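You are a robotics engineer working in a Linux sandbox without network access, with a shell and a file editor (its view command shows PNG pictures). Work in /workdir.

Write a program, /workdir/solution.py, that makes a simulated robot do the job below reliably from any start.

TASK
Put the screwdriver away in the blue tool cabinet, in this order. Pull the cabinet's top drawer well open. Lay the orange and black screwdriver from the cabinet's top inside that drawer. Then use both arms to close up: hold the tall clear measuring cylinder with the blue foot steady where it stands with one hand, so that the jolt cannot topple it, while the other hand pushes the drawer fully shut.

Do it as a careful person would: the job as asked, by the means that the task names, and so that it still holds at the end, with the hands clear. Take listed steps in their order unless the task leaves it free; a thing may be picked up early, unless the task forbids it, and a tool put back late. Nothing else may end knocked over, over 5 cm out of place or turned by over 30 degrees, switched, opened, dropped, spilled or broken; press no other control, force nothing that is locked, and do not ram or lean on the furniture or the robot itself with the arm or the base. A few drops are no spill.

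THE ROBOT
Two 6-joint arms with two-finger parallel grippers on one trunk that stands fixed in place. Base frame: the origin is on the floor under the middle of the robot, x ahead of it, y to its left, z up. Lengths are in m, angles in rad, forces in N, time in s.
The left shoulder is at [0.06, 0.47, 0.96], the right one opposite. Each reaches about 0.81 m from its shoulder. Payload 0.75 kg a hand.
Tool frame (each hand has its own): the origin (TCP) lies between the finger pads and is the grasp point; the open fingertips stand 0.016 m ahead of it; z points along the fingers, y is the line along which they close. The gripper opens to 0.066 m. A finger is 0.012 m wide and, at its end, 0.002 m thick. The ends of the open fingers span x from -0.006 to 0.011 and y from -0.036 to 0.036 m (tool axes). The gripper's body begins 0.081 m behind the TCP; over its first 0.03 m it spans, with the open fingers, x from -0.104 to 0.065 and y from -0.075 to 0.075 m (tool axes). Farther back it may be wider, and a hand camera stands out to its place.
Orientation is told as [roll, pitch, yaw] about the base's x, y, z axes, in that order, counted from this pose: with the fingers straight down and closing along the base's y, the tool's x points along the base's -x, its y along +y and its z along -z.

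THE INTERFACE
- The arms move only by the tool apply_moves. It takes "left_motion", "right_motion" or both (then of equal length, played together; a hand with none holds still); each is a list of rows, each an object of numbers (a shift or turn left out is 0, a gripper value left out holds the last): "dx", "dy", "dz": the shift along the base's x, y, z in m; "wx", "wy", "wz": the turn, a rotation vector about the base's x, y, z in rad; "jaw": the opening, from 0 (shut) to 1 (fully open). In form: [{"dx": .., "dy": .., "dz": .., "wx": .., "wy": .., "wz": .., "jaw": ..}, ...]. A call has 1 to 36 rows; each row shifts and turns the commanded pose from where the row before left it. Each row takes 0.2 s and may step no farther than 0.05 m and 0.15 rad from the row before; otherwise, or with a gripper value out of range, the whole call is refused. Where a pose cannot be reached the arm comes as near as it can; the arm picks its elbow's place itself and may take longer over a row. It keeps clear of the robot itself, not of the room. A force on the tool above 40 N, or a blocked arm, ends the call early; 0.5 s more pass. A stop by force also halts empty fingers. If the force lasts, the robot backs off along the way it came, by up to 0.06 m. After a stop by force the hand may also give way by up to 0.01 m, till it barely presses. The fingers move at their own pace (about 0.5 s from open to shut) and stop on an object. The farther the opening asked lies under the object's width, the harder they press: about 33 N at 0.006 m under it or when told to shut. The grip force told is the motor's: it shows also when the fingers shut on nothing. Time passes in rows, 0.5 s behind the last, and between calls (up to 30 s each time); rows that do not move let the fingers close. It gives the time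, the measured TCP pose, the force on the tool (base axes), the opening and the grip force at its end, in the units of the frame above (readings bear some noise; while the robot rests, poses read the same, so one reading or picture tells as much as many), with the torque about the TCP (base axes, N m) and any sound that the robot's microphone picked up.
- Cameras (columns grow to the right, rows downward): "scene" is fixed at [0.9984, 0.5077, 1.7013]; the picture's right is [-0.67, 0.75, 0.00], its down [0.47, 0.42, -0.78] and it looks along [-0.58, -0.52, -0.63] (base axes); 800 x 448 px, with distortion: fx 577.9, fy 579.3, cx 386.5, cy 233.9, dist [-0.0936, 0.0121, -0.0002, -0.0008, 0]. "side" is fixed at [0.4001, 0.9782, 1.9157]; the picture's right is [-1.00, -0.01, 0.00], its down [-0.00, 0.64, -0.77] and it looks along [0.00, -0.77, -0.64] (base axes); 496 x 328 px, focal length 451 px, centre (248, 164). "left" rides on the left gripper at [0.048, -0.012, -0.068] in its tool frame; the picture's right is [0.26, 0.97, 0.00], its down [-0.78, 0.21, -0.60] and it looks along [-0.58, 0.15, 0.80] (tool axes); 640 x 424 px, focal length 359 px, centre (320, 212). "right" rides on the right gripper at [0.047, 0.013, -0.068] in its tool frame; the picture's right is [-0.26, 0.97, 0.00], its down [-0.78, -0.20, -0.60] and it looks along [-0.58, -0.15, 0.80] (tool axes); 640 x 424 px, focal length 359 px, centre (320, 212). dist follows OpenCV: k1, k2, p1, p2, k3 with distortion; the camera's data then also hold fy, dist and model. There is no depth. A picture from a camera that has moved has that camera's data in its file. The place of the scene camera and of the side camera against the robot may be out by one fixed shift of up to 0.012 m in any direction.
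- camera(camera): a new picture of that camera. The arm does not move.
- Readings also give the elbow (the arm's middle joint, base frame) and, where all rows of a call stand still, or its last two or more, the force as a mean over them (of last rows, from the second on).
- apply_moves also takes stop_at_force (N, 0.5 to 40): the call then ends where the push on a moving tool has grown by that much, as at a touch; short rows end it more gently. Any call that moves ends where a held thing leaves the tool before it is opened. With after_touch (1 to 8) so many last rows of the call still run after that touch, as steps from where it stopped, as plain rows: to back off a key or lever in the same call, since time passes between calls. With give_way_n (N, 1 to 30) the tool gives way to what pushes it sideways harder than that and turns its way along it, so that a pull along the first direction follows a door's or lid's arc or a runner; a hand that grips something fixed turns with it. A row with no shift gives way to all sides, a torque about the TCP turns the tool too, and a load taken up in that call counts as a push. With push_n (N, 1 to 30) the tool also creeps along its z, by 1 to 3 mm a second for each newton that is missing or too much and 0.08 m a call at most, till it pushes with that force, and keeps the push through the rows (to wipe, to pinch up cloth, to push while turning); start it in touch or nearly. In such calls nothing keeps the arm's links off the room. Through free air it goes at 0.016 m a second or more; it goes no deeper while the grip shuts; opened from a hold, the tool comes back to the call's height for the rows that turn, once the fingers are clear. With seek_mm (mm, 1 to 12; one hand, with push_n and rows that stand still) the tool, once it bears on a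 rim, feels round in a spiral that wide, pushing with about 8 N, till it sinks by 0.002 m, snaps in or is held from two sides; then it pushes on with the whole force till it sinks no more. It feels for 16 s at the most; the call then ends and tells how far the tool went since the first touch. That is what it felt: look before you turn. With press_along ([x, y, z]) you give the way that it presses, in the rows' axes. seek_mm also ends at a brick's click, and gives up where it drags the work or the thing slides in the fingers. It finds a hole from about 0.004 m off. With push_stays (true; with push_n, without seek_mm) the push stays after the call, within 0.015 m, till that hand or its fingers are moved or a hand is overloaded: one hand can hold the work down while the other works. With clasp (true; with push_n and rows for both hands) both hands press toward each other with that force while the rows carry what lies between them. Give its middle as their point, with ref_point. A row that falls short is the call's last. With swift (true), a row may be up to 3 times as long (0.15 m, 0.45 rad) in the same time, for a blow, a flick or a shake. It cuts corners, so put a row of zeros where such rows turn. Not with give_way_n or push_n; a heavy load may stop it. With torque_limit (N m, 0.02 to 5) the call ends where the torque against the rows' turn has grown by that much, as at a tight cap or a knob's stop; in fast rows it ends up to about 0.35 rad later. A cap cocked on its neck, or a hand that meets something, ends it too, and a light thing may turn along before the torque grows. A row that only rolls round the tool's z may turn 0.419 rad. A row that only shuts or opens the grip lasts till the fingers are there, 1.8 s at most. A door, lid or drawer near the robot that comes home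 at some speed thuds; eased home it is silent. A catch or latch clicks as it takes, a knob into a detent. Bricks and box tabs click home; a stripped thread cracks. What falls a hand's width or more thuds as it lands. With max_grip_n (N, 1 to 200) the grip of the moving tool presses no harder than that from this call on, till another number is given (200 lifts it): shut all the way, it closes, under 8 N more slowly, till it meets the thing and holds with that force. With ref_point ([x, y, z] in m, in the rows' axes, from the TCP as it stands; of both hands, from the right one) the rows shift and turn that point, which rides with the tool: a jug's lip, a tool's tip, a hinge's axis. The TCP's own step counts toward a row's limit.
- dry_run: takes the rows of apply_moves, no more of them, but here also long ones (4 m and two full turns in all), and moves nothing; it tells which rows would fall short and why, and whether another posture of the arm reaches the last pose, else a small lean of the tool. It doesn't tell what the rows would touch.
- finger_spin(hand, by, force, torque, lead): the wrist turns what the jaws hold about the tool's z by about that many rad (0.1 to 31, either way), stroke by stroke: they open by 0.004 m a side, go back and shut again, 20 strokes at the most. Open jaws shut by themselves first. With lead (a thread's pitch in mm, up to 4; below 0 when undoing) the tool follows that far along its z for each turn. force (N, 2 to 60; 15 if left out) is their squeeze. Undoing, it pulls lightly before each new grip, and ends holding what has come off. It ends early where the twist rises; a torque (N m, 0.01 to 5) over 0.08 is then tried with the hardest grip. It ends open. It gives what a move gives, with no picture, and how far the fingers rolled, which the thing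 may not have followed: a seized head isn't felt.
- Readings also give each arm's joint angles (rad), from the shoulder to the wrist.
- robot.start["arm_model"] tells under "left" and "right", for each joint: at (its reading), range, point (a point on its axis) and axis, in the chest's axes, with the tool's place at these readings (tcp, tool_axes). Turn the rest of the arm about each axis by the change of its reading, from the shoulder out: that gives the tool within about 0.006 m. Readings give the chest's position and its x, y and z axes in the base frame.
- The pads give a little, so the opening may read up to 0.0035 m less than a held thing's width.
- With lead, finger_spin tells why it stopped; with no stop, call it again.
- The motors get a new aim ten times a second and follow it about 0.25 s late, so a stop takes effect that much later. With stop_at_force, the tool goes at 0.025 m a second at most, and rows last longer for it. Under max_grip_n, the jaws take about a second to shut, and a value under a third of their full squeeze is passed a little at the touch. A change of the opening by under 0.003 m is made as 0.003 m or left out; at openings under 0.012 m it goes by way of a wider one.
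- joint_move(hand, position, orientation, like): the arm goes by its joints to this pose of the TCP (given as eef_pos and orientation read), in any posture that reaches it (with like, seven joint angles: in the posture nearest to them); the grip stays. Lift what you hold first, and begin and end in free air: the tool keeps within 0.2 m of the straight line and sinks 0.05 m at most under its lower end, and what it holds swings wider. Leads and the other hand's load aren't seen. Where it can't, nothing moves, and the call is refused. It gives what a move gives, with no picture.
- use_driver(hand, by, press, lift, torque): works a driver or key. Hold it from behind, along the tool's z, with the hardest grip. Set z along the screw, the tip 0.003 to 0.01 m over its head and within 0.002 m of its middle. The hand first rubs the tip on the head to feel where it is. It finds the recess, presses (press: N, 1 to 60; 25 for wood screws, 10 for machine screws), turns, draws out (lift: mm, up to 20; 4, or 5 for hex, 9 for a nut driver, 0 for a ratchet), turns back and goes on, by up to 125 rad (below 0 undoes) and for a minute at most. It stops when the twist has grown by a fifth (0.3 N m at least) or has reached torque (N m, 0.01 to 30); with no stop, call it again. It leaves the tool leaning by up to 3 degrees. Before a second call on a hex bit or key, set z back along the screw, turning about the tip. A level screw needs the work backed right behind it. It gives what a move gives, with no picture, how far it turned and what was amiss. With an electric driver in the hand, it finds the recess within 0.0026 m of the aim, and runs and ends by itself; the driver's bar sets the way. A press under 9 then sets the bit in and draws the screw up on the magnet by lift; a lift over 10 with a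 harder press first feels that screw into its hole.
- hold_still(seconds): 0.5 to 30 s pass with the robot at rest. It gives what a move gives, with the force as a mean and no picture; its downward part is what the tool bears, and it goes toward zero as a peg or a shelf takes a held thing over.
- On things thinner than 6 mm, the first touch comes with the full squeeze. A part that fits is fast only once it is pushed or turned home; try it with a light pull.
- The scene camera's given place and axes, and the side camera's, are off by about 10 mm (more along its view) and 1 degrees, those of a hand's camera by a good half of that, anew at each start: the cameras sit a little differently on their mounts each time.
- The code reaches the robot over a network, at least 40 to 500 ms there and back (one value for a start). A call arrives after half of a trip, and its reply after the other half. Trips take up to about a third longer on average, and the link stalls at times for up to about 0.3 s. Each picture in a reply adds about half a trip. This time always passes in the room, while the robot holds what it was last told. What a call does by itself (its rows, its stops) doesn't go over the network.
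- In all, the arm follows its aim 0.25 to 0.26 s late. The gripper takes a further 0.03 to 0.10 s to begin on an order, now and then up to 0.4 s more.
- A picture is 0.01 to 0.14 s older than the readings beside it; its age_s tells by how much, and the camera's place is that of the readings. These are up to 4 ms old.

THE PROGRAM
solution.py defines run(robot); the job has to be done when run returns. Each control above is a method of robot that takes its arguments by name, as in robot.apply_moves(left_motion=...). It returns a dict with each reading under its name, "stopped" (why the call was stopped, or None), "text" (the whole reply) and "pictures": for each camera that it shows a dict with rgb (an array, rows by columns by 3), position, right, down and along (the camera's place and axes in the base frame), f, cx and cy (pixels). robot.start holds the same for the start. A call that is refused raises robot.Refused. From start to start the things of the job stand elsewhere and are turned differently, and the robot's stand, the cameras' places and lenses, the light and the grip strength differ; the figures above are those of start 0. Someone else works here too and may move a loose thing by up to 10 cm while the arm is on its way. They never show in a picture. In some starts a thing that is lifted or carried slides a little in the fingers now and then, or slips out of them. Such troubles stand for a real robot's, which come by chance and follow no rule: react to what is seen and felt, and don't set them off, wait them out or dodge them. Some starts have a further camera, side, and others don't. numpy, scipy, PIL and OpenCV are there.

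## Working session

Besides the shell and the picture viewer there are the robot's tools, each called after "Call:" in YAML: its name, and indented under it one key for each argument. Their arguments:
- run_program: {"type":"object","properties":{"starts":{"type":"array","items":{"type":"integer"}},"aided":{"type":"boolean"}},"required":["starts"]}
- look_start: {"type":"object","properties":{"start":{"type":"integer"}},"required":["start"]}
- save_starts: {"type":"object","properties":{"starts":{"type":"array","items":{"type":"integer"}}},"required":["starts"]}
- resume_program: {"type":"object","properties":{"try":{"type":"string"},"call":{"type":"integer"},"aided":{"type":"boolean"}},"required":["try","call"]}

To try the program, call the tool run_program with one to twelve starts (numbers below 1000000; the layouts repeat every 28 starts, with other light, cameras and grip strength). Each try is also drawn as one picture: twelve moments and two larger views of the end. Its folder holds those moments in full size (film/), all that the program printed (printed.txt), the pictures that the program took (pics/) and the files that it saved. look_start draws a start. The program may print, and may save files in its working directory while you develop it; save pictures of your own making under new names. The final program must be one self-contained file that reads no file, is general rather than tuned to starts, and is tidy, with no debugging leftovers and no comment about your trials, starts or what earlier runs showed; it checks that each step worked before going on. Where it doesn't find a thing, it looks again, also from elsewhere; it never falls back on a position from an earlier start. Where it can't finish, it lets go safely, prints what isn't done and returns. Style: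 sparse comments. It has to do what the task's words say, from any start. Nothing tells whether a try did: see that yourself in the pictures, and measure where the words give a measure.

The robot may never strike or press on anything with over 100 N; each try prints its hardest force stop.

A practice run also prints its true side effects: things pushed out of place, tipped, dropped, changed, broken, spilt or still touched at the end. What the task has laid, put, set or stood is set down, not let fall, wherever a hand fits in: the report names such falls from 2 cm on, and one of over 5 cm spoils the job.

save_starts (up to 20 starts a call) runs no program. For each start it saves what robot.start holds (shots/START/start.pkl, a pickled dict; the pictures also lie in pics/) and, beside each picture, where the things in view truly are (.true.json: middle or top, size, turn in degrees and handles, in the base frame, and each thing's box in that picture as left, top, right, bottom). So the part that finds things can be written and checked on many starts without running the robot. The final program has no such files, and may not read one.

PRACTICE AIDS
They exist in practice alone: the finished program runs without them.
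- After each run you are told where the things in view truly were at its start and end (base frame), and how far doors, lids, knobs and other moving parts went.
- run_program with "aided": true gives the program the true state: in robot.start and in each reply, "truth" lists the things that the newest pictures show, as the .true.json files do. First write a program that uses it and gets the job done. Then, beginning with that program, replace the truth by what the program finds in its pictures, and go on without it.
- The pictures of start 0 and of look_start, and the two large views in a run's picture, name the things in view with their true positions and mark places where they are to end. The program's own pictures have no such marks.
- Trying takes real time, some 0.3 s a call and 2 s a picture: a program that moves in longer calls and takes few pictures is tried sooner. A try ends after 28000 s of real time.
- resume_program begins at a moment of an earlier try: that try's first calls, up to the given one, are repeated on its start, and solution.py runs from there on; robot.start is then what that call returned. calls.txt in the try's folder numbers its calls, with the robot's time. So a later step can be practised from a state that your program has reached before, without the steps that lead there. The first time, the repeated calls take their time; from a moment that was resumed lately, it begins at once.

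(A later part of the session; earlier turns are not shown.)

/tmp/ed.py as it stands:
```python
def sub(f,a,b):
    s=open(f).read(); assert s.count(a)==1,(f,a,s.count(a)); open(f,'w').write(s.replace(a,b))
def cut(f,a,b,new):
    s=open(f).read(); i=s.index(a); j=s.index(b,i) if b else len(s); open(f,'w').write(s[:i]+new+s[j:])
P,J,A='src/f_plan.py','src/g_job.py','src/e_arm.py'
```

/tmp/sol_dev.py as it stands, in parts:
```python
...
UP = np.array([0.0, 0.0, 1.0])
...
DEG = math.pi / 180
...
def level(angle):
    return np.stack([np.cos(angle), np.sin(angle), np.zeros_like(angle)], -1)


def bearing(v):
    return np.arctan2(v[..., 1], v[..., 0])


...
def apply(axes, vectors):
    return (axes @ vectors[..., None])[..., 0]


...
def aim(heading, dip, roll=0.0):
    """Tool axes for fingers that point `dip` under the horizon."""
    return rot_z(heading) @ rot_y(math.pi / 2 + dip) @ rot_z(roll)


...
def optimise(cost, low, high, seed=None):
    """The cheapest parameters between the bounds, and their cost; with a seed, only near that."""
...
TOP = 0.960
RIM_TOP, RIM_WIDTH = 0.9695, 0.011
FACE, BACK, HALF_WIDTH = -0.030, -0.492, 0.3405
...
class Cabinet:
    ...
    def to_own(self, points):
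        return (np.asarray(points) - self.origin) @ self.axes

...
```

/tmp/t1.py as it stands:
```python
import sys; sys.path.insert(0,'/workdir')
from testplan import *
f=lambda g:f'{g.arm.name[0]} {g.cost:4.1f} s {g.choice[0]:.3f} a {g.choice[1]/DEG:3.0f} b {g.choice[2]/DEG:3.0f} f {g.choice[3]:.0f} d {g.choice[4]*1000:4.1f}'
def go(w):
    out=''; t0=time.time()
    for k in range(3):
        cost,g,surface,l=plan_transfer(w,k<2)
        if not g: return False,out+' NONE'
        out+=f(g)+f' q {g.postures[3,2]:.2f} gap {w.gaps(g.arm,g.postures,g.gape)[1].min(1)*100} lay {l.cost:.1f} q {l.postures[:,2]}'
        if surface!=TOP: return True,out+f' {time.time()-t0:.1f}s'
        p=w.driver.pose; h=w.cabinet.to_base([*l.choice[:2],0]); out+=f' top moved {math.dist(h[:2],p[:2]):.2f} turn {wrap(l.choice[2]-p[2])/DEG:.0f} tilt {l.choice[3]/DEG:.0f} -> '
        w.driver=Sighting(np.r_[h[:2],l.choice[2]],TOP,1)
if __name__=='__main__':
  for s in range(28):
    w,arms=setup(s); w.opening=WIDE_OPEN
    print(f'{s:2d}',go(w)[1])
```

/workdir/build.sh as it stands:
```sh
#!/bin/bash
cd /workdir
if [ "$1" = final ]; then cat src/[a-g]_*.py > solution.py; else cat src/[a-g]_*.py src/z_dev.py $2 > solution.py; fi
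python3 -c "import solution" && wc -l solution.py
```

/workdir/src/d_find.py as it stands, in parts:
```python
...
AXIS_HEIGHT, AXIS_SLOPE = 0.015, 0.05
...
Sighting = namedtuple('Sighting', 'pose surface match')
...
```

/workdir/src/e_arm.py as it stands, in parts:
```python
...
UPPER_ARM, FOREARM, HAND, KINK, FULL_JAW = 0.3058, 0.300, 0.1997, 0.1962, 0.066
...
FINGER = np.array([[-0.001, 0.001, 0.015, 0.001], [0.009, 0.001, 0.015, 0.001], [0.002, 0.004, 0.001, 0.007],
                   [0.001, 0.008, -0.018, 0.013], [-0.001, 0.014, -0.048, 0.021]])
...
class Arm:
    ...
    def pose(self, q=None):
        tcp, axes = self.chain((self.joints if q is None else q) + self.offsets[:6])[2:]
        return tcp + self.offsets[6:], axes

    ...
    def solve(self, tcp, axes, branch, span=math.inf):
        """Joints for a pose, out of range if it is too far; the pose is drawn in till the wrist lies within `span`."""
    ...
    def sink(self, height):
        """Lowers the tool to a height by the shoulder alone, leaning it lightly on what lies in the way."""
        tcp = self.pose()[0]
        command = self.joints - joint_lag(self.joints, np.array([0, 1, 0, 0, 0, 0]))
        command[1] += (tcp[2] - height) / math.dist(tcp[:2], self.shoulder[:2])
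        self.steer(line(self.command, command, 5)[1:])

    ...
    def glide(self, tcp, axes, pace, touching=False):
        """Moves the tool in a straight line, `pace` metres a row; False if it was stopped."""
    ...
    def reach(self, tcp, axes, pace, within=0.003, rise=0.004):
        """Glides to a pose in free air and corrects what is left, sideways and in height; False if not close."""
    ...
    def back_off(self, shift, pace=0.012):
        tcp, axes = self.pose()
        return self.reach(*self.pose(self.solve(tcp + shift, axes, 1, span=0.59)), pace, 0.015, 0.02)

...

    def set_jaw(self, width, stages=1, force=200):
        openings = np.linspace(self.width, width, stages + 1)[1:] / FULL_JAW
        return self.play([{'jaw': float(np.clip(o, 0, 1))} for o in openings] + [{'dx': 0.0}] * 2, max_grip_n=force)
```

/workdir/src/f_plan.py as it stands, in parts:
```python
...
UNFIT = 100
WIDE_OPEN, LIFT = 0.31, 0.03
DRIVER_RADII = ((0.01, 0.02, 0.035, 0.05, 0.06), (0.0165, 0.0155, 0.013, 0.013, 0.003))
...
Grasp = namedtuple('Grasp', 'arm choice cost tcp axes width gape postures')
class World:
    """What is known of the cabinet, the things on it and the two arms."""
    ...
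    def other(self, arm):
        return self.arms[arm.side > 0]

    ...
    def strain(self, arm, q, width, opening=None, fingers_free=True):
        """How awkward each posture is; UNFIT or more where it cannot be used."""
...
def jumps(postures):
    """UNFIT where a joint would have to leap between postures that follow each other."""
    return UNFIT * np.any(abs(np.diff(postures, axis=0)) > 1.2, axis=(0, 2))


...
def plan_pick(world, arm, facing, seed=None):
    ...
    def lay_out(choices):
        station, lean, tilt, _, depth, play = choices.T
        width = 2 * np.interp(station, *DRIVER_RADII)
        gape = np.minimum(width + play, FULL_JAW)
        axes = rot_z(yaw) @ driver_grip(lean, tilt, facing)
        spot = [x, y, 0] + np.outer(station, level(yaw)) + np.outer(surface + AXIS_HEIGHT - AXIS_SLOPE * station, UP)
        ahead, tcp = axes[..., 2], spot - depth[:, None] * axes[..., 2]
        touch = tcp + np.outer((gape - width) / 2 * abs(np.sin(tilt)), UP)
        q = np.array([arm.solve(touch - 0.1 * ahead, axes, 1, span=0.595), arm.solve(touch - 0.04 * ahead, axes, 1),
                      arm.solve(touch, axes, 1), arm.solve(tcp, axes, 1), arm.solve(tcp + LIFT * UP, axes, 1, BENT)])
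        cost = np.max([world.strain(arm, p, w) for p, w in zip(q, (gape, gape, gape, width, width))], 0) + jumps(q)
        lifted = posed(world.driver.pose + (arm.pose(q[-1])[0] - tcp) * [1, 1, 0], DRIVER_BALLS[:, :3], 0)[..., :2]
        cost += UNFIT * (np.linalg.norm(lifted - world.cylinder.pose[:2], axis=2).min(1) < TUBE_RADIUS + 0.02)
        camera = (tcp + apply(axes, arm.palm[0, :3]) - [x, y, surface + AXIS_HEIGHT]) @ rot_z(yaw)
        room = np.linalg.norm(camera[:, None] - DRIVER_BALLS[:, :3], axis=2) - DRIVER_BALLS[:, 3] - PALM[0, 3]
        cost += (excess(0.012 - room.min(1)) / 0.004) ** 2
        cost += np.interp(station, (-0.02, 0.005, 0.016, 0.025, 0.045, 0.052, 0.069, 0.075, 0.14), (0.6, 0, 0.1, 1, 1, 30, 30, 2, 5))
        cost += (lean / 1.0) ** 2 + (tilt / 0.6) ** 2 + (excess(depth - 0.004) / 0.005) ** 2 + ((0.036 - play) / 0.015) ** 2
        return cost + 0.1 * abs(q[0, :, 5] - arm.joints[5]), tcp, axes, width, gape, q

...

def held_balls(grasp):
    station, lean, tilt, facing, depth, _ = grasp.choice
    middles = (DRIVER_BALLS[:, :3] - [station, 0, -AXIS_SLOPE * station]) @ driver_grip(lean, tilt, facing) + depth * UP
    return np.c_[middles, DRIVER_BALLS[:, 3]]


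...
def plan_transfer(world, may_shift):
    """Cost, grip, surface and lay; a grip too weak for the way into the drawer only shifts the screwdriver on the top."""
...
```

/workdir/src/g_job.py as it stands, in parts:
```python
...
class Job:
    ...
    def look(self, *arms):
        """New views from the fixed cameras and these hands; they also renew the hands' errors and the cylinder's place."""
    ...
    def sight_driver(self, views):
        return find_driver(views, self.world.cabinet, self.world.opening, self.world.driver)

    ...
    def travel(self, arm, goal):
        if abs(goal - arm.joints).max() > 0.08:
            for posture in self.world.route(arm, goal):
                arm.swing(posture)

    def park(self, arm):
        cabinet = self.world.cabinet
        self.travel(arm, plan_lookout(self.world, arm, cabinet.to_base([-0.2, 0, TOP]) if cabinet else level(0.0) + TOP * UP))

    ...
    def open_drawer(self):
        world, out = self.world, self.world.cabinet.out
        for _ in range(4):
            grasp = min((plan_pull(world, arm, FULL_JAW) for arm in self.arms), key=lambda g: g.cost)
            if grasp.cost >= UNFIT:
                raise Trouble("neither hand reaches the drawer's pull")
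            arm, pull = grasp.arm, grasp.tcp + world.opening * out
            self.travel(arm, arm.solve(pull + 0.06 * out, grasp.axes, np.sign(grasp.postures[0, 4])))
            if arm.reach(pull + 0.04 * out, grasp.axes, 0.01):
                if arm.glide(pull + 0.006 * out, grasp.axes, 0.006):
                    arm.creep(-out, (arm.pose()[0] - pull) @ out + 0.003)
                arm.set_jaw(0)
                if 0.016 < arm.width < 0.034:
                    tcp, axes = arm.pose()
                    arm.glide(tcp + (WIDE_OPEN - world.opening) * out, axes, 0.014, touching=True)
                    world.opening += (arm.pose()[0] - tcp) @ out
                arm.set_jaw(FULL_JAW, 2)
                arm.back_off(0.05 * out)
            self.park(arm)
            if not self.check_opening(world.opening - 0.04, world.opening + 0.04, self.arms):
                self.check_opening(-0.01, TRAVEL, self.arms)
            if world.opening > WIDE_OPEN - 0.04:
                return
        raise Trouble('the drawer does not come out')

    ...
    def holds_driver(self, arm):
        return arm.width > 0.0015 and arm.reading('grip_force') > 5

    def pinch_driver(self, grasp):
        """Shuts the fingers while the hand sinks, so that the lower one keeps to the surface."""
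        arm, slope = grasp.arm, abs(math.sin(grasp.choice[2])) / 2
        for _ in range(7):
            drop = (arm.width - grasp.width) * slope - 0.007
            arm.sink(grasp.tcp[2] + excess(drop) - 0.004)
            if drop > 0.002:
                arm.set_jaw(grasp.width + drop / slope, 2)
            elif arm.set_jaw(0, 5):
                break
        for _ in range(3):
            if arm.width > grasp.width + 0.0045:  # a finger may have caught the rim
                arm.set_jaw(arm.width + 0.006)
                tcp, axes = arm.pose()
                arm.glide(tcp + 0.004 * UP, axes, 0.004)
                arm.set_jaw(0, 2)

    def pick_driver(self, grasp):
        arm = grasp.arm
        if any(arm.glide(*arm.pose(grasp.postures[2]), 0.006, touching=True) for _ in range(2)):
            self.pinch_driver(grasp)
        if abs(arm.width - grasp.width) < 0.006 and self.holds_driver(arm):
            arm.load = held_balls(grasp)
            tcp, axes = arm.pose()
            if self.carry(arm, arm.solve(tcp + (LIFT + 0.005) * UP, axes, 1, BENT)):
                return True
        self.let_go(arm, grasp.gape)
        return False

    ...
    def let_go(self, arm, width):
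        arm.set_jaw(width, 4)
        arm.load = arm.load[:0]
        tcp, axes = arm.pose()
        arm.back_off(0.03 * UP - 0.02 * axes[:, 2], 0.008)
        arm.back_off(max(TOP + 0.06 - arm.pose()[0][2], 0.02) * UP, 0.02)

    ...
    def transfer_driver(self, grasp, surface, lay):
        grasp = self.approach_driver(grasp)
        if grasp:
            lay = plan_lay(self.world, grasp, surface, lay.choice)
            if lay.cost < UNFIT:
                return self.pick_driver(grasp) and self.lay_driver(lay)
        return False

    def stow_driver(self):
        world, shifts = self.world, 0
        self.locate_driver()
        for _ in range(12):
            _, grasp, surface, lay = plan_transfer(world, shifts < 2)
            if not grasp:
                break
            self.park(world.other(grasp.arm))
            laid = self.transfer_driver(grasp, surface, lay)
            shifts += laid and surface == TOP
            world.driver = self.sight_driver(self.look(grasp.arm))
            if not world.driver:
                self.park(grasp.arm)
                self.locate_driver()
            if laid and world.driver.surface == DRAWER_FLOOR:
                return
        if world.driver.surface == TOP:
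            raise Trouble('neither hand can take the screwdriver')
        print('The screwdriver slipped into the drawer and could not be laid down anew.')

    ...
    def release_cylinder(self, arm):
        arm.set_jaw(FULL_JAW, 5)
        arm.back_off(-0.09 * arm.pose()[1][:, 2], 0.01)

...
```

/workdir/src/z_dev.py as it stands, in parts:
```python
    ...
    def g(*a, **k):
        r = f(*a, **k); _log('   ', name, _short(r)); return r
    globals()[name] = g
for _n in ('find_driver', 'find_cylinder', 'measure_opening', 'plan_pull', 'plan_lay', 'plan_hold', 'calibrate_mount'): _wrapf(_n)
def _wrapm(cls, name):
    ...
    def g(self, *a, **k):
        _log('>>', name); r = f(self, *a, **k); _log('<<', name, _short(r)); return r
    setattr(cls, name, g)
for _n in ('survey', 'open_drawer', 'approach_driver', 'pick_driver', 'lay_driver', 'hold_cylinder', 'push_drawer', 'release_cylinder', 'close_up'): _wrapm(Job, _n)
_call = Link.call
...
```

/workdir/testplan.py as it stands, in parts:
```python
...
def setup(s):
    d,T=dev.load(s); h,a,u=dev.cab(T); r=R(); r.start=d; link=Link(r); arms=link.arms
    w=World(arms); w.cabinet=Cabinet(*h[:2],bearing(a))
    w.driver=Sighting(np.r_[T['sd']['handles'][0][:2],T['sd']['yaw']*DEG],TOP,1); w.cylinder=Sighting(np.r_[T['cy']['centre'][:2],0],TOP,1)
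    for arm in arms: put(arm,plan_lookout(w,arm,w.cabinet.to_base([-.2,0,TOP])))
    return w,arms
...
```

```bash
cd /workdir; cp -r src exp/src_017; python3 - <<'E'
exec(open('/tmp/ed.py').read())
sub(A,"""    def set_jaw(self, width, stages=1, force=200):""","""    def open_jaw(self, width, stages):
        \"\"\"A stop halts the fingers, so they are told again.\"\"\"
        any(self.set_jaw(width, stages) for _ in range(4))

    def set_jaw(self, width, stages=1, force=200):""")
sub(J,"        arm.set_jaw(width, 4)\n","        arm.open_jaw(width, 4)\n")
sub(J,"                arm.set_jaw(FULL_JAW, 2)\n","                arm.open_jaw(FULL_JAW, 2)\n")
sub(J,"        arm.set_jaw(FULL_JAW, 5)\n","        arm.open_jaw(FULL_JAW, 5)\n")
cut(J,"        for _ in range(3):\n            if arm.width > grasp.width + 0.0045","\n    def pick_driver","")
sub(J,"if abs(arm.width - grasp.width) < 0.006 and self.holds_driver(arm):","if -0.006 < arm.width - grasp.width < 0.004 and self.holds_driver(arm):")
sub(P,"""        camera = (tcp + apply(axes, arm.palm[0, :3])""","""        tips = world.cabinet.to_own([touch + 0.016 * ahead + way * gape[:, None] / 2 * axes[..., 1] for way in (-1, 1)])
        behind_rim = (tips[..., 0] > FACE - 0.005) & (tips[..., 2] < RIM_TOP + 0.01) & (surface == TOP)
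        cost += UNFIT * behind_rim.any(0)
        camera = (tcp + apply(axes, arm.palm[0, :3])""")
sub(P,"""def held_balls(grasp):""",'''def plan_rake(world, arm):
    """Shut fingertips laid over the handle, to roll it within reach; the postures are afar, near, touching and drawn back."""
    (x, y, yaw), surface, _ = world.driver

    def lay_out(choices):
        station, beyond, slant, dip = choices.T
        crest = [x, y, surface + AXIS_HEIGHT + DRIVER_RADII[1][0]] + np.outer(station, level(yaw))
        heading = bearing(crest - arm.shoulder) + slant
        tip, q = crest + beyond[:, None] * level(heading), []
        for back, rise, steeper in ((0.03, 0.06, 0.15), (0.003, 0.015, 0), (0, -0.002, 0), (0.06, -0.012, 0.35)):
            axes = aim(heading, dip + steeper)
            q.append(arm.solve(tip - back * level(heading) + rise * UP - apply(axes, FINGER[1, :3]), axes, 1))
        cost = world.strain(arm, np.array(q), 0).max(0) + jumps(q) + 600 * (0.025 - beyond) + 5 * np.cos(heading - yaw) ** 2
        return cost, tip, axes, np.array(q)

    choice, cost = optimise(lambda c: lay_out(c)[0], (-0.03, 0.002, -0.3, 0.3), (0.012, 0.025, 0.3, 0.7))
    _, tip, axes, q = lay_out(choice[None])
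    return Grasp(arm, choice, cost, tip[0], axes[0], 0, 0, q[:, 0])


def held_balls(grasp):''')
sub(J,"""    def stow_driver(self):""",'''    def rake_driver(self, rake):
        arm = rake.arm
        arm.set_jaw(0.001)
        self.travel(arm, rake.postures[0])
        if arm.reach(*arm.pose(rake.postures[1]), 0.008):
            arm.glide(*arm.pose(rake.postures[2]), 0.006, touching=True)
            arm.sink(arm.pose(rake.postures[2])[0][2] - 0.004)
            any(arm.glide(*arm.pose(rake.postures[3]), 0.012, touching=True) for _ in range(5))
        arm.back_off(0.05 * UP)
        self.park(arm)

    def stow_driver(self):''')
cut(J,"        for _ in range(12):\n            _, grasp, surface, lay","            if not world.driver:\n                self.park(grasp.arm)",'''        for _ in range(14):
            _, grasp, surface, lay = plan_transfer(world, shifts < 2)
            grasp = grasp or min((plan_rake(world, arm) for arm in self.arms), key=lambda g: g.cost)
            if grasp.cost >= UNFIT:
                break
            self.park(world.other(grasp.arm))
            laid = self.transfer_driver(grasp, surface, lay) if lay else self.rake_driver(grasp)
            shifts += bool(laid) and surface == TOP
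            world.driver = self.sight_driver(self.look(grasp.arm))
''')
sub('src/z_dev.py',"'plan_lay', ","'plan_lay', 'plan_rake', ")
sub('src/z_dev.py',"'pick_driver', ","'pick_driver', 'rake_driver', ")
E
cat > /tmp/t19.py <<'E'
import sys; sys.path.insert(0,'/tmp'); sys.path.insert(0,'/workdir')
from t1 import *
w,arms=setup(26); w.opening=WIDE_OPEN
p=np.r_[.733,-.086,112*DEG]; p[:2]-=.055*level(p[2])[:2]
for d in (-.02,-.01,0,.01,.02,.03):
    w.driver=Sighting(p+d*np.r_[level(.5)[:2],0],TOP,1); t=time.time(); g=plan_rake(w,arms[1])
    print(d,f'{g.cost:.1f}',g.choice*[1000,1000,1/DEG,1/DEG],g.postures[:,2],g.postures[2],f'{math.dist(g.tcp[:2],arms[1].shoulder[:2]):.3f} {time.time()-t:.1f}',go(w)[1][:60])
E
python3 /tmp/t19.py; tail -12 runs/015_start166/calls.txt | cut -c1-100; python3 /tmp/t1.py | cut -c1-150
```

```text
-0.02 3.1 [12.   25.   -9.53 20.51] [0.45 0.63 0.64 0.72] [ 0.51  0.96  0.64 -0.55  0.39  0.59] 0.775 0.3 r  8.6 s 0.036 a  -4 b -54 f 0 d 12.6 q 0.53 gap [3.36 2.97 
-0.01 5.8 [11.37 21.25 -6.87 18.99] [0.45 0.6  0.61 0.72] [ 0.5   0.99  0.61 -0.45  0.34  0.48] 0.781 0.3  NONE
0 11.8 [12.   11.33 -5.67 19.06] [0.45 0.61 0.61 0.72] [ 0.49  0.98  0.61 -0.39  0.33  0.41] 0.782 0.3  NONE
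0.01 17.4 [12.    2.06 -4.76 18.97] [0.45 0.6  0.61 0.72] [ 0.49  0.99  0.61 -0.33  0.32  0.35] 0.782 0.2  NONE
0.02 235.9 [-30.    25.    -0.42  17.19] [0.1  0.13 0.13 0.19] [ 0.41  1.21  0.13 -0.02  0.46  0.02] 0.813 0.1  NONE
0.03 241.1 [-30.    25.    -0.42  17.19] [0.06 0.08 0.08 0.14] [ 0.41  1.21  0.08 -0.02  0.46  0.02] 0.823 0.1  NONE
44 64.7 s camera
45 65.0 s camera
46 65.2 s camera
47 68.0 s apply_moves
48 68.2 s camera
49 68.4 s camera
50 68.7 s camera
51 71.3 s apply_moves
52 71.5 s camera
53 71.7 s camera
54 72.0 s camera
55 75.8 s joint_move
 0 r  0.9 s -0.019 a -20 b  -4 f 0 d  4.5 q 0.89 gap [7.39 6.34 4.02 3.98 8.23] lay 0.2 q [1.14 1.06 1.13 1.15] 1.5s
 1 r  0.4 s 0.006 a  -4 b  17 f 0 d  5.8 q 1.28 gap [5.99 7.74 8.91 8.91 8.91] lay 0.2 q [1.14 1.06 1.18 1.2 ] 1.3s
 2 r  3.7 s 0.075 a   7 b -40 f 3 d  4.9 q 0.78 gap [ 6.91  9.99 11.01 11.01  7.97] lay 1.2 q [1.14 1.06 1.13 1.15] 2.0s
 3 r  2.2 s -0.019 a -38 b  14 f 3 d  5.3 q 0.68 gap [12.93 13.84 14.46 14.29 16.47] lay 0.1 q [1.16 1.32 1.41 1.42] 1.3s
 4 r  1.1 s 0.016 a  42 b   4 f 3 d  5.7 q 0.68 gap [11.18 10.1   9.97  9.97 12.91] lay 0.4 q [1.14 1.2  1.29 1.3 ] 1.7s
 5 r  0.3 s 0.005 a  26 b   5 f 3 d  4.7 q 0.84 gap [4.87 5.48 6.24 6.24 6.48] lay 0.1 q [1.14 1.06 1.19 1.2 ] 1.3s
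 6 r  1.1 s 0.016 a  37 b -14 f 0 d  4.3 q 0.74 gap [10.21 10.45 11.1  10.88  9.43] lay 0.2 q [1.18 1.34 1.43 1.44] 1.6s
 7 r  1.2 s 0.004 a -29 b -10 f 0 d  6.6 q 0.61 gap [3.42 3.71 4.51 4.51 3.21] lay 0.2 q [1.14 1.06 1.17 1.19] 1.4s
 8 r  0.5 s 0.006 a  37 b   1 f 3 d  4.0 q 0.84 gap [11.26 12.64 13.91 13.91 12.09] lay 0.8 q [1.14 1.07 1.18 1.19] 1.5s
 9 l  4.6 s 0.075 a  11 b  41 f 0 d  7.8 q 0.69 gap [16.71 13.06 10.88 10.71 15.27] lay 0.2 q [1.14 1.12 1.26 1.27] 1.6s
10 r  4.8 s 0.075 a -17 b -45 f 3 d  3.7 q 0.58 gap [2.83 6.32 7.18 7.17 2.83] lay 0.4 q [1.14 1.07 1.2  1.22] 1.7s
11 r  0.9 s 0.005 a  37 b  17 f 0 d  4.1 q 0.80 gap [7.15 7.3  7.06 6.84 9.71] lay 0.2 q [1.14 1.26 1.36 1.37] 1.5s
12 r  2.4 s 0.014 a  36 b -30 f 0 d  7.6 q 0.62 gap [9.13 8.44 7.67 7.43 3.21] lay 1.1 q [1.14 1.06 1.14 1.16] 1.4s
13 r  0.8 s 0.005 a   0 b  21 f 3 d  6.2 q 0.87 gap [17.87 16.84 16.07 15.8  18.06] lay 0.3 q [1.14 1.06 1.18 1.2 ] 1.9s
14 r  4.2 s 0.075 a  33 b -39 f 0 d  4.5 q 0.67 gap [7.29 7.59 7.45 6.98 6.52] lay 0.7 q [1.14 1.06 1.17 1.18] 1.8s
15 r  0.5 s 0.005 a -36 b   3 f 0 d  4.7 q 0.79 gap [11.62 10.2   9.01  8.97  9.98] lay 1.2 q [1.14 1.06 1.08 1.09] 1.8s
16 l  0.7 s 0.005 a -27 b  16 f 3 d  4.2 q 0.80 gap [37.13 33.95 31.97 31.97 34.31] lay 0.2 q [1.14 1.31 1.42 1.43] 1.7s
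17 l  1.0 s 0.005 a -36 b -19 f 3 d  4.4 q 0.80 gap [23.71 25.44 25.53 25.48 28.21] lay 0.2 q [1.14 1.3  1.4  1.41] 1.7s
18 r  0.2 s 0.005 a -21 b  -3 f 0 d  4.1 q 0.98 gap [13.24 13.07 13.11 13.11 14.46] lay 0.1 q [1.14 1.06 1.2  1.21] 1.7s
19 r  0.2 s 0.005 a -22 b  -1 f 0 d  4.0 q 0.95 gap [ 9.18  9.61 10.07 10.07  9.98] lay 0.1 q [1.14 1.19 1.32 1.33] 1.5s
20 r  0.2 s 0.005 a   6 b   7 f 3 d  3.6 q 1.16 gap [15.72 15.81 15.45 15.35 16.26] lay 0.4 q [1.14 1.06 1.18 1.19] 1.9s
21 r  0.3 s 0.005 a -26 b   1 f 0 d  4.0 q 0.84 gap [5.83 5.29 5.31 5.31 4.63] lay 0.1 q [1.14 1.13 1.25 1.26] 1.5s
22 r  1.1 s 0.005 a  12 b -18 f 0 d  5.5 q 0.72 gap [6.13 5.1  4.33 4.33 3.2 ] lay 0.4 q [1.14 1.06 1.17 1.19] 1.6s
23 r  0.4 s 0.005 a  20 b  11 f 0 d  3.1 q 1.00 gap [12.31 12.75 12.67 12.59 14.5 ] lay 0.3 q [1.14 1.06 1.18 1.2 ] 1.9s
24 r  3.5 s 0.075 a  38 b  -2 f 3 d  8.1 q 0.67 gap [6.23 6.15 6.78 6.78 5.88] lay 0.6 q [1.14 1.12 1.22 1.24] 1.5s
25 r  0.7 s -0.005 a -11 b  -6 f 0 d  5.3 q 1.00 gap [6.27 5.08 3.88 3.83 7.06] lay 0.1 q [1.14 1.06 1.16 1.18] 1.6s
26 r  4.0 s 0.075 a  -4 b -44 f 3 d  4.1 q 0.75 gap [6.42 4.92 4.82 4.82 5.43] lay 1.6 q [1.14 1.06 1.13 1.15] 2.2s
27 r  0.1 s 0.005 a  21 b   1 f 3 d  4.1 q 0.98 gap [8.38 7.35 6.83 6.83 8.34] lay 0.3 q [1.14 1.06 1.17 1.19] 1.5s
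```

```bash
cd /workdir; python3 - <<'E'
exec(open('/tmp/ed.py').read())
sub(P,"""        for back, rise, steeper in ((0.03, 0.06, 0.15), (0.003, 0.015, 0), (0, -0.002, 0), (0.06, -0.012, 0.35)):
            axes = aim(heading, dip + steeper)
            q.append(arm.solve(tip - back * level(heading) + rise * UP - apply(axes, FINGER[1, :3]), axes, 1))
""","""        for back, rise, steeper in ((0.06, 0.06, 0.15), (0.003, 0.015, 0), (0, -0.002, 0), (0.06, -0.012, 0.35)):
            axes = aim(heading, dip + steeper)
            q.append(arm.solve(tip - back * level(heading) + rise * UP - apply(axes, FINGER[1, :3]), axes, 1))
""")
E
python3 /tmp/t19.py
cat > /tmp/res.py <<'E'

_run3 = run
def run(robot):
    pics = {}
    for c in ('scene', 'side', 'left', 'right'):
        r = robot.camera(camera=c); pics[c] = r['pictures'][c]
    robot.start = dict(robot.start); robot.start.update({k: v for k, v in r.items() if k != 'pictures'}); robot.start['pictures'] = pics
    _ii, _sv = World.__init__, Job.survey
    def i(self, arms): _ii(self, arms); self.opening = 0.309
    World.__init__ = i
    def sv(self): _sv(self); self.shut_fronts = {}
    Job.survey = sv
    Job.open_drawer = lambda self: None
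    _run3(robot)
E
./build.sh dev /tmp/res.py
```

```text
-0.02 2.6 [ 12.    25.   -10.62  23.66] [0.74 0.48 0.5  0.55] [ 0.51  1.01  0.5  -0.45  0.52  0.49] 0.775 0.3 r  8.6 s 0.036 a  -4 b -54 f 0 d 12.6 q 0.53 gap [3.36 2.97 
-0.01 3.0 [12.   25.   -6.65 20.93] [0.76 0.45 0.47 0.58] [ 0.49  1.05  0.47 -0.33  0.45  0.35] 0.785 0.2  NONE
0 6.9 [12.   19.23 -6.6  18.97] [0.78 0.45 0.46 0.62] [ 0.5   1.06  0.46 -0.36  0.41  0.38] 0.789 0.1  NONE
0.01 12.6 [12.    9.56 -5.21 19.01] [0.78 0.45 0.46 0.62] [ 0.49  1.06  0.46 -0.29  0.4   0.31] 0.790 0.1  NONE
0.02 121.9 [12.    2.   -3.84 18.09] [0.79 0.45 0.46 0.63] [ 0.48  1.07  0.46 -0.23  0.37  0.25] 0.792 0.1  NONE
0.03 241.1 [-30.    25.    -0.43  17.19] [0.29 0.08 0.08 0.14] [ 0.41  1.21  0.08 -0.02  0.46  0.02] 0.823 0.1  NONE
1551 solution.py
```

Call:
resume_program:
  try: "015_start166"
  call: 55

```text
start 166: the program ran to its end; ended at 305 s after 175 calls; force stops 1, the hardest at 40 N; side effects: none; picture: runs/018_start166/film.png
truly, at the start (base frame, m): top tool cabinet drawer middle [0.743, -0.036, 0.872], slid to 0.0 (shut 0.0, open 0.375); cross screwdriver middle [0.651, -0.092, 0.975], turned 116.0 degrees; 250 ml measuring cylinder middle [0.662, -0.277, 1.09], turned -121.0 degrees
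truly, at the end (base frame, m): top tool cabinet drawer middle [0.743, -0.036, 0.872], slid to -0.0 (shut 0.0, open 0.375); cross screwdriver middle [0.652, -0.176, 0.865], turned 96.0 degrees; 250 ml measuring cylinder middle [0.662, -0.278, 1.09], turned -122.0 degrees
truly, parts that move: top tool cabinet drawer slides from 0 (shut) to 375 (open) mm: 0 at the start, 0 to 309.3 on the way, -0 at the end; second tool cabinet drawer slides from 0 (shut) to 375 (open) mm: 0 at the start, 0 to 0 on the way, 0 at the end; third tool cabinet drawer slides from 0 (shut) to 375 (open) mm: 0 at the start, 0 to 0 on the way, 0 at the end; fourth tool cabinet drawer slides from 0 (shut) to 375 (open) mm: 0 at the start, 0 to 0 on the way, 0 at the end
Done: the screwdriver lies in the shut top drawer, and the cylinder stands.
```

```bash
cd /workdir; awk '/<< survey/{p=1} p{print} /<< lay_driver/{n++} />> close_up/{exit}' runs/018_start166/log.txt | grep -v "find_cylinder\|cost [123][0-9][0-9]\.\|error" | cut -c1-135
```

```text
<< survey None
    find_driver [ 0.756 -0.135] yaw 110.7 z 0.96 m 1.52
    plan_rake right cost 9.7 [ 0.012  0.015 -0.135  0.334] tcp [ 0.766 -0.119  0.991]
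>> rake_driver
 13 t  97.6 apply r n 3 [0.3612, -0.2912, 1.2735] F [-4.0, -1.6, -13.3] w 0.0 25.5 
 14 t  99.4 joint r n 0 [0.5892, -0.1916, 1.1869] F [-20.4, -12.1, -12.9] w 0.0 26.0 
 15 t 100.7 joint r n 0 [0.6903, -0.1406, 1.0861] F [-23.0, -16.1, -7.5] w 0.0 26.5 
 16 t 101.6 joint r n 0 [0.6978, -0.1388, 1.0659] F [-25.8, -14.4, -6.3] w 0.0 25.3 
 17 t 104.1 apply r n 9 [0.7499, -0.1222, 1.0246] F [-26.1, -17.4, 0.2] w 0.0 25.4 
        miss [-1.2 -0.4 -0.3] deg 0.4  q [ 0.52  1.02  0.48 -0.44  0.44  0.39]
 18 t 105.3 apply r n 3 [0.7551, -0.1217, 1.0069] F [-22.3, -17.2, 2.4] w 0.0 25.7 
        miss [ 1.9 -2.1 -0.1] deg 0.4 touch q [ 0.51  1.07  0.44 -0.48  0.43  0.43]
 19 t 106.8 apply r n 4 [0.7561, -0.1216, 1.0047] F [-20.3, -15.5, 2.6] w 0.0 25.4 
        sink from 3.9 to 1.4
 20 t 109.1 apply r n 8 [0.7023, -0.1401, 1.0076] F [17.0, 10.1, 1.9] w 0.0 25.5 
        miss [-1.2  1.4  7. ] deg 1.0 touch q [ 0.52  0.87  0.63 -0.26  0.76  0.25]
 21 t 110.8 apply r n 5 [0.6852, -0.1496, 1.0538] F [16.1, 9.1, -1.6] w 0.0 25.9 
        miss [-0.5  0.  -4.5] deg 0.5  q [ 0.52  0.77  0.66 -0.24  0.83  0.23]
 22 t 112.3 joint r n 0 [0.587, -0.1958, 1.1647] F [22.2, 13.2, 11.6] w 0.0 25.6 
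 23 t 113.3 joint r n 0 [0.5287, -0.2218, 1.2059] F [19.0, 11.7, 13.0] w 0.0 25.4 
 24 t 114.6 joint r n 0 [0.3663, -0.2963, 1.2707] F [11.5, 6.1, 14.5] w 0.0 25.1 
<< rake_driver None
    find_driver [ 0.701 -0.144] yaw 96.4 z 0.96 m 2.52
    plan_lay right cost 1.4 [ 0.067  0.218  1.806 -0.267] tcp [0.406 0.049 0.87 ]
    plan_lay right cost 1.7 [ 0.067  0.218  1.813 -0.301] tcp [0.404 0.049 0.87 ]
>> approach_driver
 28 t 118.6 apply r n 3 [0.3637, -0.2967, 1.2686] F [8.8, 5.9, 12.4] w 0.039 0.0 
 29 t 120.8 joint r n 0 [0.6203, -0.1202, 1.048] F [-15.1, -9.1, -1.8] w 0.039 0.0 
 30 t 121.6 apply r n 1 [0.622, -0.1188, 1.0509] F [-20.0, -13.6, -6.4] w 0.039 0.0 
        miss [ 1.3 -0.2  0.9] deg 0.2  q [ 0.54  0.53  1.11  0.1   0.57 -1.45]
    find_driver [ 0.701 -0.147] yaw 96.1 z 0.96 m 1.63
 34 t 124.7 apply r n 6 [0.6619, -0.0991, 1.0102] F [-26.5, -15.0, -6.9] w 0.039 0.1 
        miss [-0.4 -2.5 -3.6] deg 0.5  q [ 0.54  0.75  0.84  0.07  0.63 -1.42]
    find_driver [ 0.697 -0.147] yaw 93.2 z 0.96 m 1.49
 38 t 127.1 apply r n 2 [0.6632, -0.0959, 1.0133] F [-25.4, -13.9, -5.6] w 0.039 0.1 
        miss [-0.4  1.5  0.6] deg 0.4  q [ 0.54  0.77  0.8   0.09  0.65 -1.39]
<< approach_driver right cost 6.4 [ 0.075 -0.46  -0.837  0.     0.008  0.033] tcp [ 0.688 -0.076  0.976]
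    plan_lay right cost 1.2 [ 0.068  0.216  1.786 -0.262] tcp [0.408 0.051 0.87 ]
>> pick_driver
 39 t 129.2 apply r n 7 [0.6897, -0.0799, 0.9886] F [-29.9, -18.9, -5.4] w 0.039 0.1 
        miss [-0.2 -0.1 -1. ] deg 0.2 touch q [ 0.54  0.99  0.46  0.07  0.77 -1.37]
 40 t 130.7 apply r n 4 [0.6908, -0.0791, 0.9884] F [-28.3, -16.2, 0.9] w 0.0386 0.0 
        sink from 10.0 to 10.1
 41 t 132.4 apply r n 4 [0.6916, -0.0781, 0.9814] F [15.1, 9.8, 9.8] w 0.0196 0.1 
 42 t 133.8 apply r n 4 [0.6921, -0.0779, 0.9816] F [-16.2, -9.4, 4.9] w 0.0199 0.0 
        sink from 9.4 to 8.4
 43 t 140.7 apply r n 7 [0.6932, -0.0773, 0.9775] F [-16.6, -10.5, 1.5] w 0.006 4.7 
 44 t 142.5 apply r n 6 [0.6957, -0.0789, 0.9884] F [-18.5, -12.4, 1.8] w 0.038 0.1 
 45 t 144.6 apply r n 7 [0.6757, -0.0905, 1.0288] F [33.5, 20.7, 6.9] w 0.0394 0.1 
        miss [-0.4  1.3 -1.1] deg 0.6  q [ 0.54  0.83  0.66  0.09  0.7  -1.41]
 46 t 145.6 apply r n 2 [0.671, -0.0957, 1.0511] F [-4.3, -2.5, -8.6] w 0.0394 0.1 
        miss [ 0.5 -2.1  2.6] deg 0.3  q [ 0.53  0.79  0.65  0.08  0.74 -1.4 ]
<< pick_driver False
    find_driver [ 0.705 -0.155] yaw 88.3 z 0.96 m 1.55
    plan_lay right cost 1.5 [ 0.068  0.22   1.807 -0.279] tcp [ 0.421 -0.031  0.879]
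    plan_lay right cost 3.5 [-0.107  0.241 -0.267  0.386] tcp [ 0.522 -0.162  0.987]
    plan_lay right cost 4.0 [-0.123  0.226 -0.282  0.52 ] tcp [ 0.545 -0.164  0.987]
>> approach_driver
 50 t 149.8 apply r n 3 [0.6716, -0.0964, 1.057] F [7.3, 4.0, 4.8] w 0.066 0.0 STOP stopped in row 2 (right hand): the force on the too
 51 t 151.5 joint r n 0 [0.62, -0.1656, 1.0659] F [22.1, 16.7, 4.7] w 0.066 0.1 
 52 t 152.4 apply r n 1 [0.6181, -0.1662, 1.0644] F [4.8, 1.7, -4.3] w 0.066 0.1 
        miss [-2.3 -1.1 -1.5] deg 0.5  q [ 0.67  0.56  1.   -0.71  0.96 -0.69]
    find_driver [ 0.703 -0.145] yaw 89.2 z 0.96 m 1.87
 56 t 155.5 apply r n 6 [0.6633, -0.157, 1.0263] F [-25.1, -17.2, -7.0] w 0.066 0.1 
        miss [ 0.4  0.1 -1. ] deg 0.6  q [ 0.62  0.75  0.77 -0.62  0.93 -0.79]
    find_driver [ 0.704 -0.145] yaw 89.8 z 0.96 m 1.76
 60 t 157.5 apply r n 1 [0.6653, -0.1604, 1.026] F [28.5, 21.8, 3.8] w 0.066 0.1 
        miss [ 1.4 -2.3 -2.1] deg 0.6  q [ 0.61  0.76  0.78 -0.64  0.93 -0.8 ]
<< approach_driver right cost 6.1 [-0.012  0.001 -0.874  0.     0.012  0.034] tcp [ 0.695 -0.157  0.983]
    plan_lay right cost 3.3 [-0.11   0.238 -0.277  0.381] tcp [ 0.523 -0.161  0.987]
>> pick_driver
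 61 t 159.7 apply r n 7 [0.6935, -0.1587, 1.003] F [-29.2, -20.1, -6.4] w 0.066 0.0 
        miss [-1.2  0.5  0.7] deg 0.4 touch q [ 0.59  0.92  0.54 -0.58  0.97 -0.87]
 62 t 161.1 apply r n 4 [0.6937, -0.1578, 1.0021] F [-5.1, -2.8, 7.2] w 0.0651 0.0 
        sink from 11.7 to 10.8
 63 t 162.8 apply r n 4 [0.6936, -0.158, 0.9956] F [-26.4, -17.6, -3.2] w 0.0472 0.1 
 64 t 164.2 apply r n 4 [0.6941, -0.1578, 0.9955] F [13.8, 11.5, 13.2] w 0.0474 0.1 
        sink from 10.1 to 10.2
 65 t 166.5 apply r n 7 [0.6942, -0.1582, 0.9908] F [9.2, 7.4, 8.3] w 0.0307 33.3 
 66 t 168.3 apply r n 6 [0.6359, -0.1956, 1.0245] F [21.7, 15.8, 1.5] w 0.0297 30.1 
        carry miss [ 0.5 -0.3 -2.6] dq [ 0.002  0.006 -0.002 -0.012  0.005  0.012] q [ 0.59  0.55  1.14 -0.7   0.8  -0.71]
<< pick_driver True
>> lay_driver
 67 t 171.5 apply r n11 [0.5781, -0.1637, 1.0684] F [-2.0, -1.9, -11.8] w 0.0297 29.6 
        carry miss [-3.   2.6  3.6] dq [ 0.005 -0.007  0.001  0.005  0.002 -0.   ] q [ 0.62  0.43  1.11 -0.32  0.94 -0.07]
 68 t 174.5 apply r n12 [0.5146, -0.1697, 1.0473] F [-4.8, -1.0, -9.0] w 0.0297 29.8 
        carry miss [ 1.8 -1.8  7.2] dq [-0.002  0.001 -0.025 -0.008  0.019  0.006] q [0.52 0.42 1.08 0.18 1.3  0.63]
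 69 t 176.2 apply r n 5 [0.5082, -0.1732, 1.0065] F [1.0, 1.0, 3.6] w 0.0297 29.3 
        carry miss [ 1.   1.8 -8.5] dq [ 0.001  0.014  0.005  0.003 -0.01   0.   ] q [0.5  0.45 1.15 0.23 1.28 0.71]
 70 t 177.5 apply r n 3 [0.5204, -0.17, 1.0078] F [-21.7, -11.5, -8.8] w 0.0297 29.4 
        carry miss [-0.1 -1.8  0.6] dq [ 0.     0.003 -0.01  -0.01   0.015  0.002] q [0.5  0.51 1.06 0.22 1.32 0.71]
 71 t 178.7 apply r n 3 [0.5232, -0.1658, 0.9975] F [2.7, 1.7, 6.3] w 0.0297 29.4 
        carry miss [-1.1  0.7 -1.2] dq [ 0.    -0.003  0.01   0.006 -0.008 -0.003] q [0.5  0.52 1.07 0.23 1.29 0.7 ]
 72 t 180.2 apply r n 4 [0.5241, -0.165, 0.9894] F [-9.0, -6.9, 5.0] w 0.0297 29.7 
        sink from 19.8 to 11.5
 73 t 182.6 apply r n 6 [0.5236, -0.1624, 0.9823] F [-5.9, -2.4, 2.0] w 0.0543 0.1 
 74 t 184.7 apply r n 7 [0.5226, -0.1683, 1.0347] F [-3.2, -1.3, -9.6] w 0.0545 0.2 
        miss [-0.1  1.2  4. ] deg 0.6  q [0.5  0.53 0.93 0.22 1.43 0.74]
 75 t 185.7 apply r n 2 [0.5228, -0.1697, 1.0535] F [-23.6, -12.4, -12.7] w 0.0545 0.1 
        miss [ 0.6 -1.8 -2. ] deg 0.3  q [0.5  0.54 0.85 0.22 1.49 0.76]
<< lay_driver True
    find_driver [ 0.542 -0.159] yaw -13.9 z 0.96 m 1.65
    plan_lay right cost 0.7 [ 0.066  0.193  1.41  -0.142] tcp [ 0.442 -0.001  0.871]
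    plan_lay right cost 2.5 [ 0.15   0.173 -0.041  0.36 ] tcp [0.4   0.068 0.87 ]
>> approach_driver
 79 t 189.7 apply r n 3 [0.5235, -0.1699, 1.0544] F [-14.4, -6.4, -5.9] w 0.0655 0.0 
 80 t 191.2 joint r n 0 [0.5102, -0.1626, 1.0764] F [15.9, 13.3, 5.2] w 0.0655 0.1 
 81 t 192.0 apply r n 1 [0.5104, -0.1626, 1.0777] F [22.2, 18.9, 11.2] w 0.0655 0.1 
        miss [ 0.1 -0.2  1.3] deg 0.4  q [ 0.71  0.48  0.88 -0.31  1.48  0.92]
    find_driver [ 0.541 -0.158] yaw -13.6 z 0.96 m 1.46
 85 t 195.4 apply r n 7 [0.5316, -0.1611, 1.0185] F [3.6, 5.1, 7.2] w 0.0655 0.1 
        miss [-0.7  0.6 -1.6] deg 1.2  q [ 0.68  0.54  0.98 -0.29  1.33  0.93]
    find_driver [ 0.542 -0.16 ] yaw -13.6 z 0.96 m 1.56
 89 t 197.8 apply r n 1 [0.5341, -0.1636, 1.0217] F [-21.6, -15.4, -8.7] w 0.0655 0.0 
        miss [0.4 0.3 0.8] deg 0.7  q [ 0.67  0.55  0.96 -0.28  1.36  0.9 ]
<< approach_driver right cost 0.2 [ 0.005 -0.345  0.091  0.     0.004  0.036] tcp [ 0.545 -0.161  0.979]
    plan_lay right cost 0.7 [ 0.074  0.198  1.603 -0.172] tcp [0.432 0.002 0.871]
>> pick_driver
 90 t 200.0 apply r n 7 [0.5459, -0.1631, 0.9836] F [2.0, 2.7, 10.2] w 0.0656 0.8 
        miss [-1.3  0.4  1.5] deg 0.5 touch q [ 0.65  0.58  1.02 -0.28  1.25  0.92]
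 91 t 201.4 apply r n 4 [0.5461, -0.1629, 0.9834] F [8.5, 8.4, 15.3] w 0.0659 1.7 
        sink from 7.0 to 6.2
 92 t 203.7 apply r n 7 [0.5468, -0.1648, 0.9819] F [-7.0, -5.3, 5.7] w 0.0277 32.0 
 93 t 205.1 apply r n 4 [0.5205, -0.1835, 1.0145] F [19.5, 14.8, 3.1] w 0.0277 31.5 
        carry miss [-0.8  1.4 -3.3] dq [ 0.002  0.001  0.009  0.002 -0.009  0.003] q [ 0.66  0.44  1.15 -0.28  1.26  0.92]
<< pick_driver True
>> lay_driver
 94 t 207.3 apply r n 6 [0.4941, -0.1438, 1.0453] F [12.1, 9.9, 1.2] w 0.0277 31.9 
        carry miss [0.8 2.1 7.2] dq [ 0.002 -0.007 -0.009 -0.002 -0.005 -0.003] q [ 0.72  0.39  1.13 -0.22  1.25  0.67]
 95 t 211.2 apply r n16 [0.4302, -0.0519, 1.0433] F [13.3, 16.2, 3.4] w 0.0277 32.4 
        carry miss [-1.  -3.3 -6.3] dq [ 0.003 -0.01   0.036 -0.017 -0.022  0.008] q [ 0.87  0.38  1.17 -0.06  1.11 -0.68]
 96 t 212.8 apply r n 5 [0.4056, -0.0359, 1.0289] F [-13.7, -17.3, -9.7] w 0.0277 32.0 
        carry miss [0.9 1.1 9.4] dq [-0.001 -0.009 -0.012  0.002  0.001 -0.001] q [ 0.88  0.43  1.13  0.06  1.19 -0.81]
 97 t 214.7 apply r n 6 [0.4282, -0.0059, 0.9505] F [-14.9, -19.4, -4.9] w 0.0277 31.3 
        carry miss [-1.3  0.1 -2. ] dq [ 0.002 -0.003  0.012 -0.001 -0.01   0.002] q [ 0.88  0.61  1.08  0.06  1.08 -0.82]
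 98 t 216.3 apply r n 5 [0.4335, -0.0003, 0.8826] F [3.9, 4.5, 5.0] w 0.0277 32.5 
        carry miss [-0.7 -0.9 -1.4] dq [-0.001  0.002 -0.001  0.002  0.007 -0.001] q [ 0.88  0.7   1.14  0.08  0.93 -0.84]
 99 t 217.8 apply r n 4 [0.4329, -0.002, 0.8706] F [-15.1, -17.9, 4.1] w 0.0277 31.7 
        sink from 19.6 to 7.1
100 t 219.6 apply r n 6 [0.4381, -0.0024, 0.8728] F [1.4, -0.9, 7.7] w 0.054 0.1 
101 t 221.9 apply r n 8 [0.4376, -0.0098, 0.9254] F [-2.8, -2.1, -8.7] w 0.0545 0.0 
        miss [ 1.7 -0.3  4.3] deg 0.6  q [ 0.87  0.65  1.09  0.06  1.04 -0.82]
102 t 223.5 apply r n 5 [0.4396, -0.0108, 1.0182] F [-19.5, -23.0, -9.4] w 0.0545 0.0 
        miss [ 0.9 -0.8 -1.9] deg 0.4  q [ 0.87  0.64  0.8   0.04  1.34 -0.78]
<< lay_driver True
    find_driver [ 0.436 -0.011] yaw 92.6 z 0.852 m 1.37
>> close_up
```

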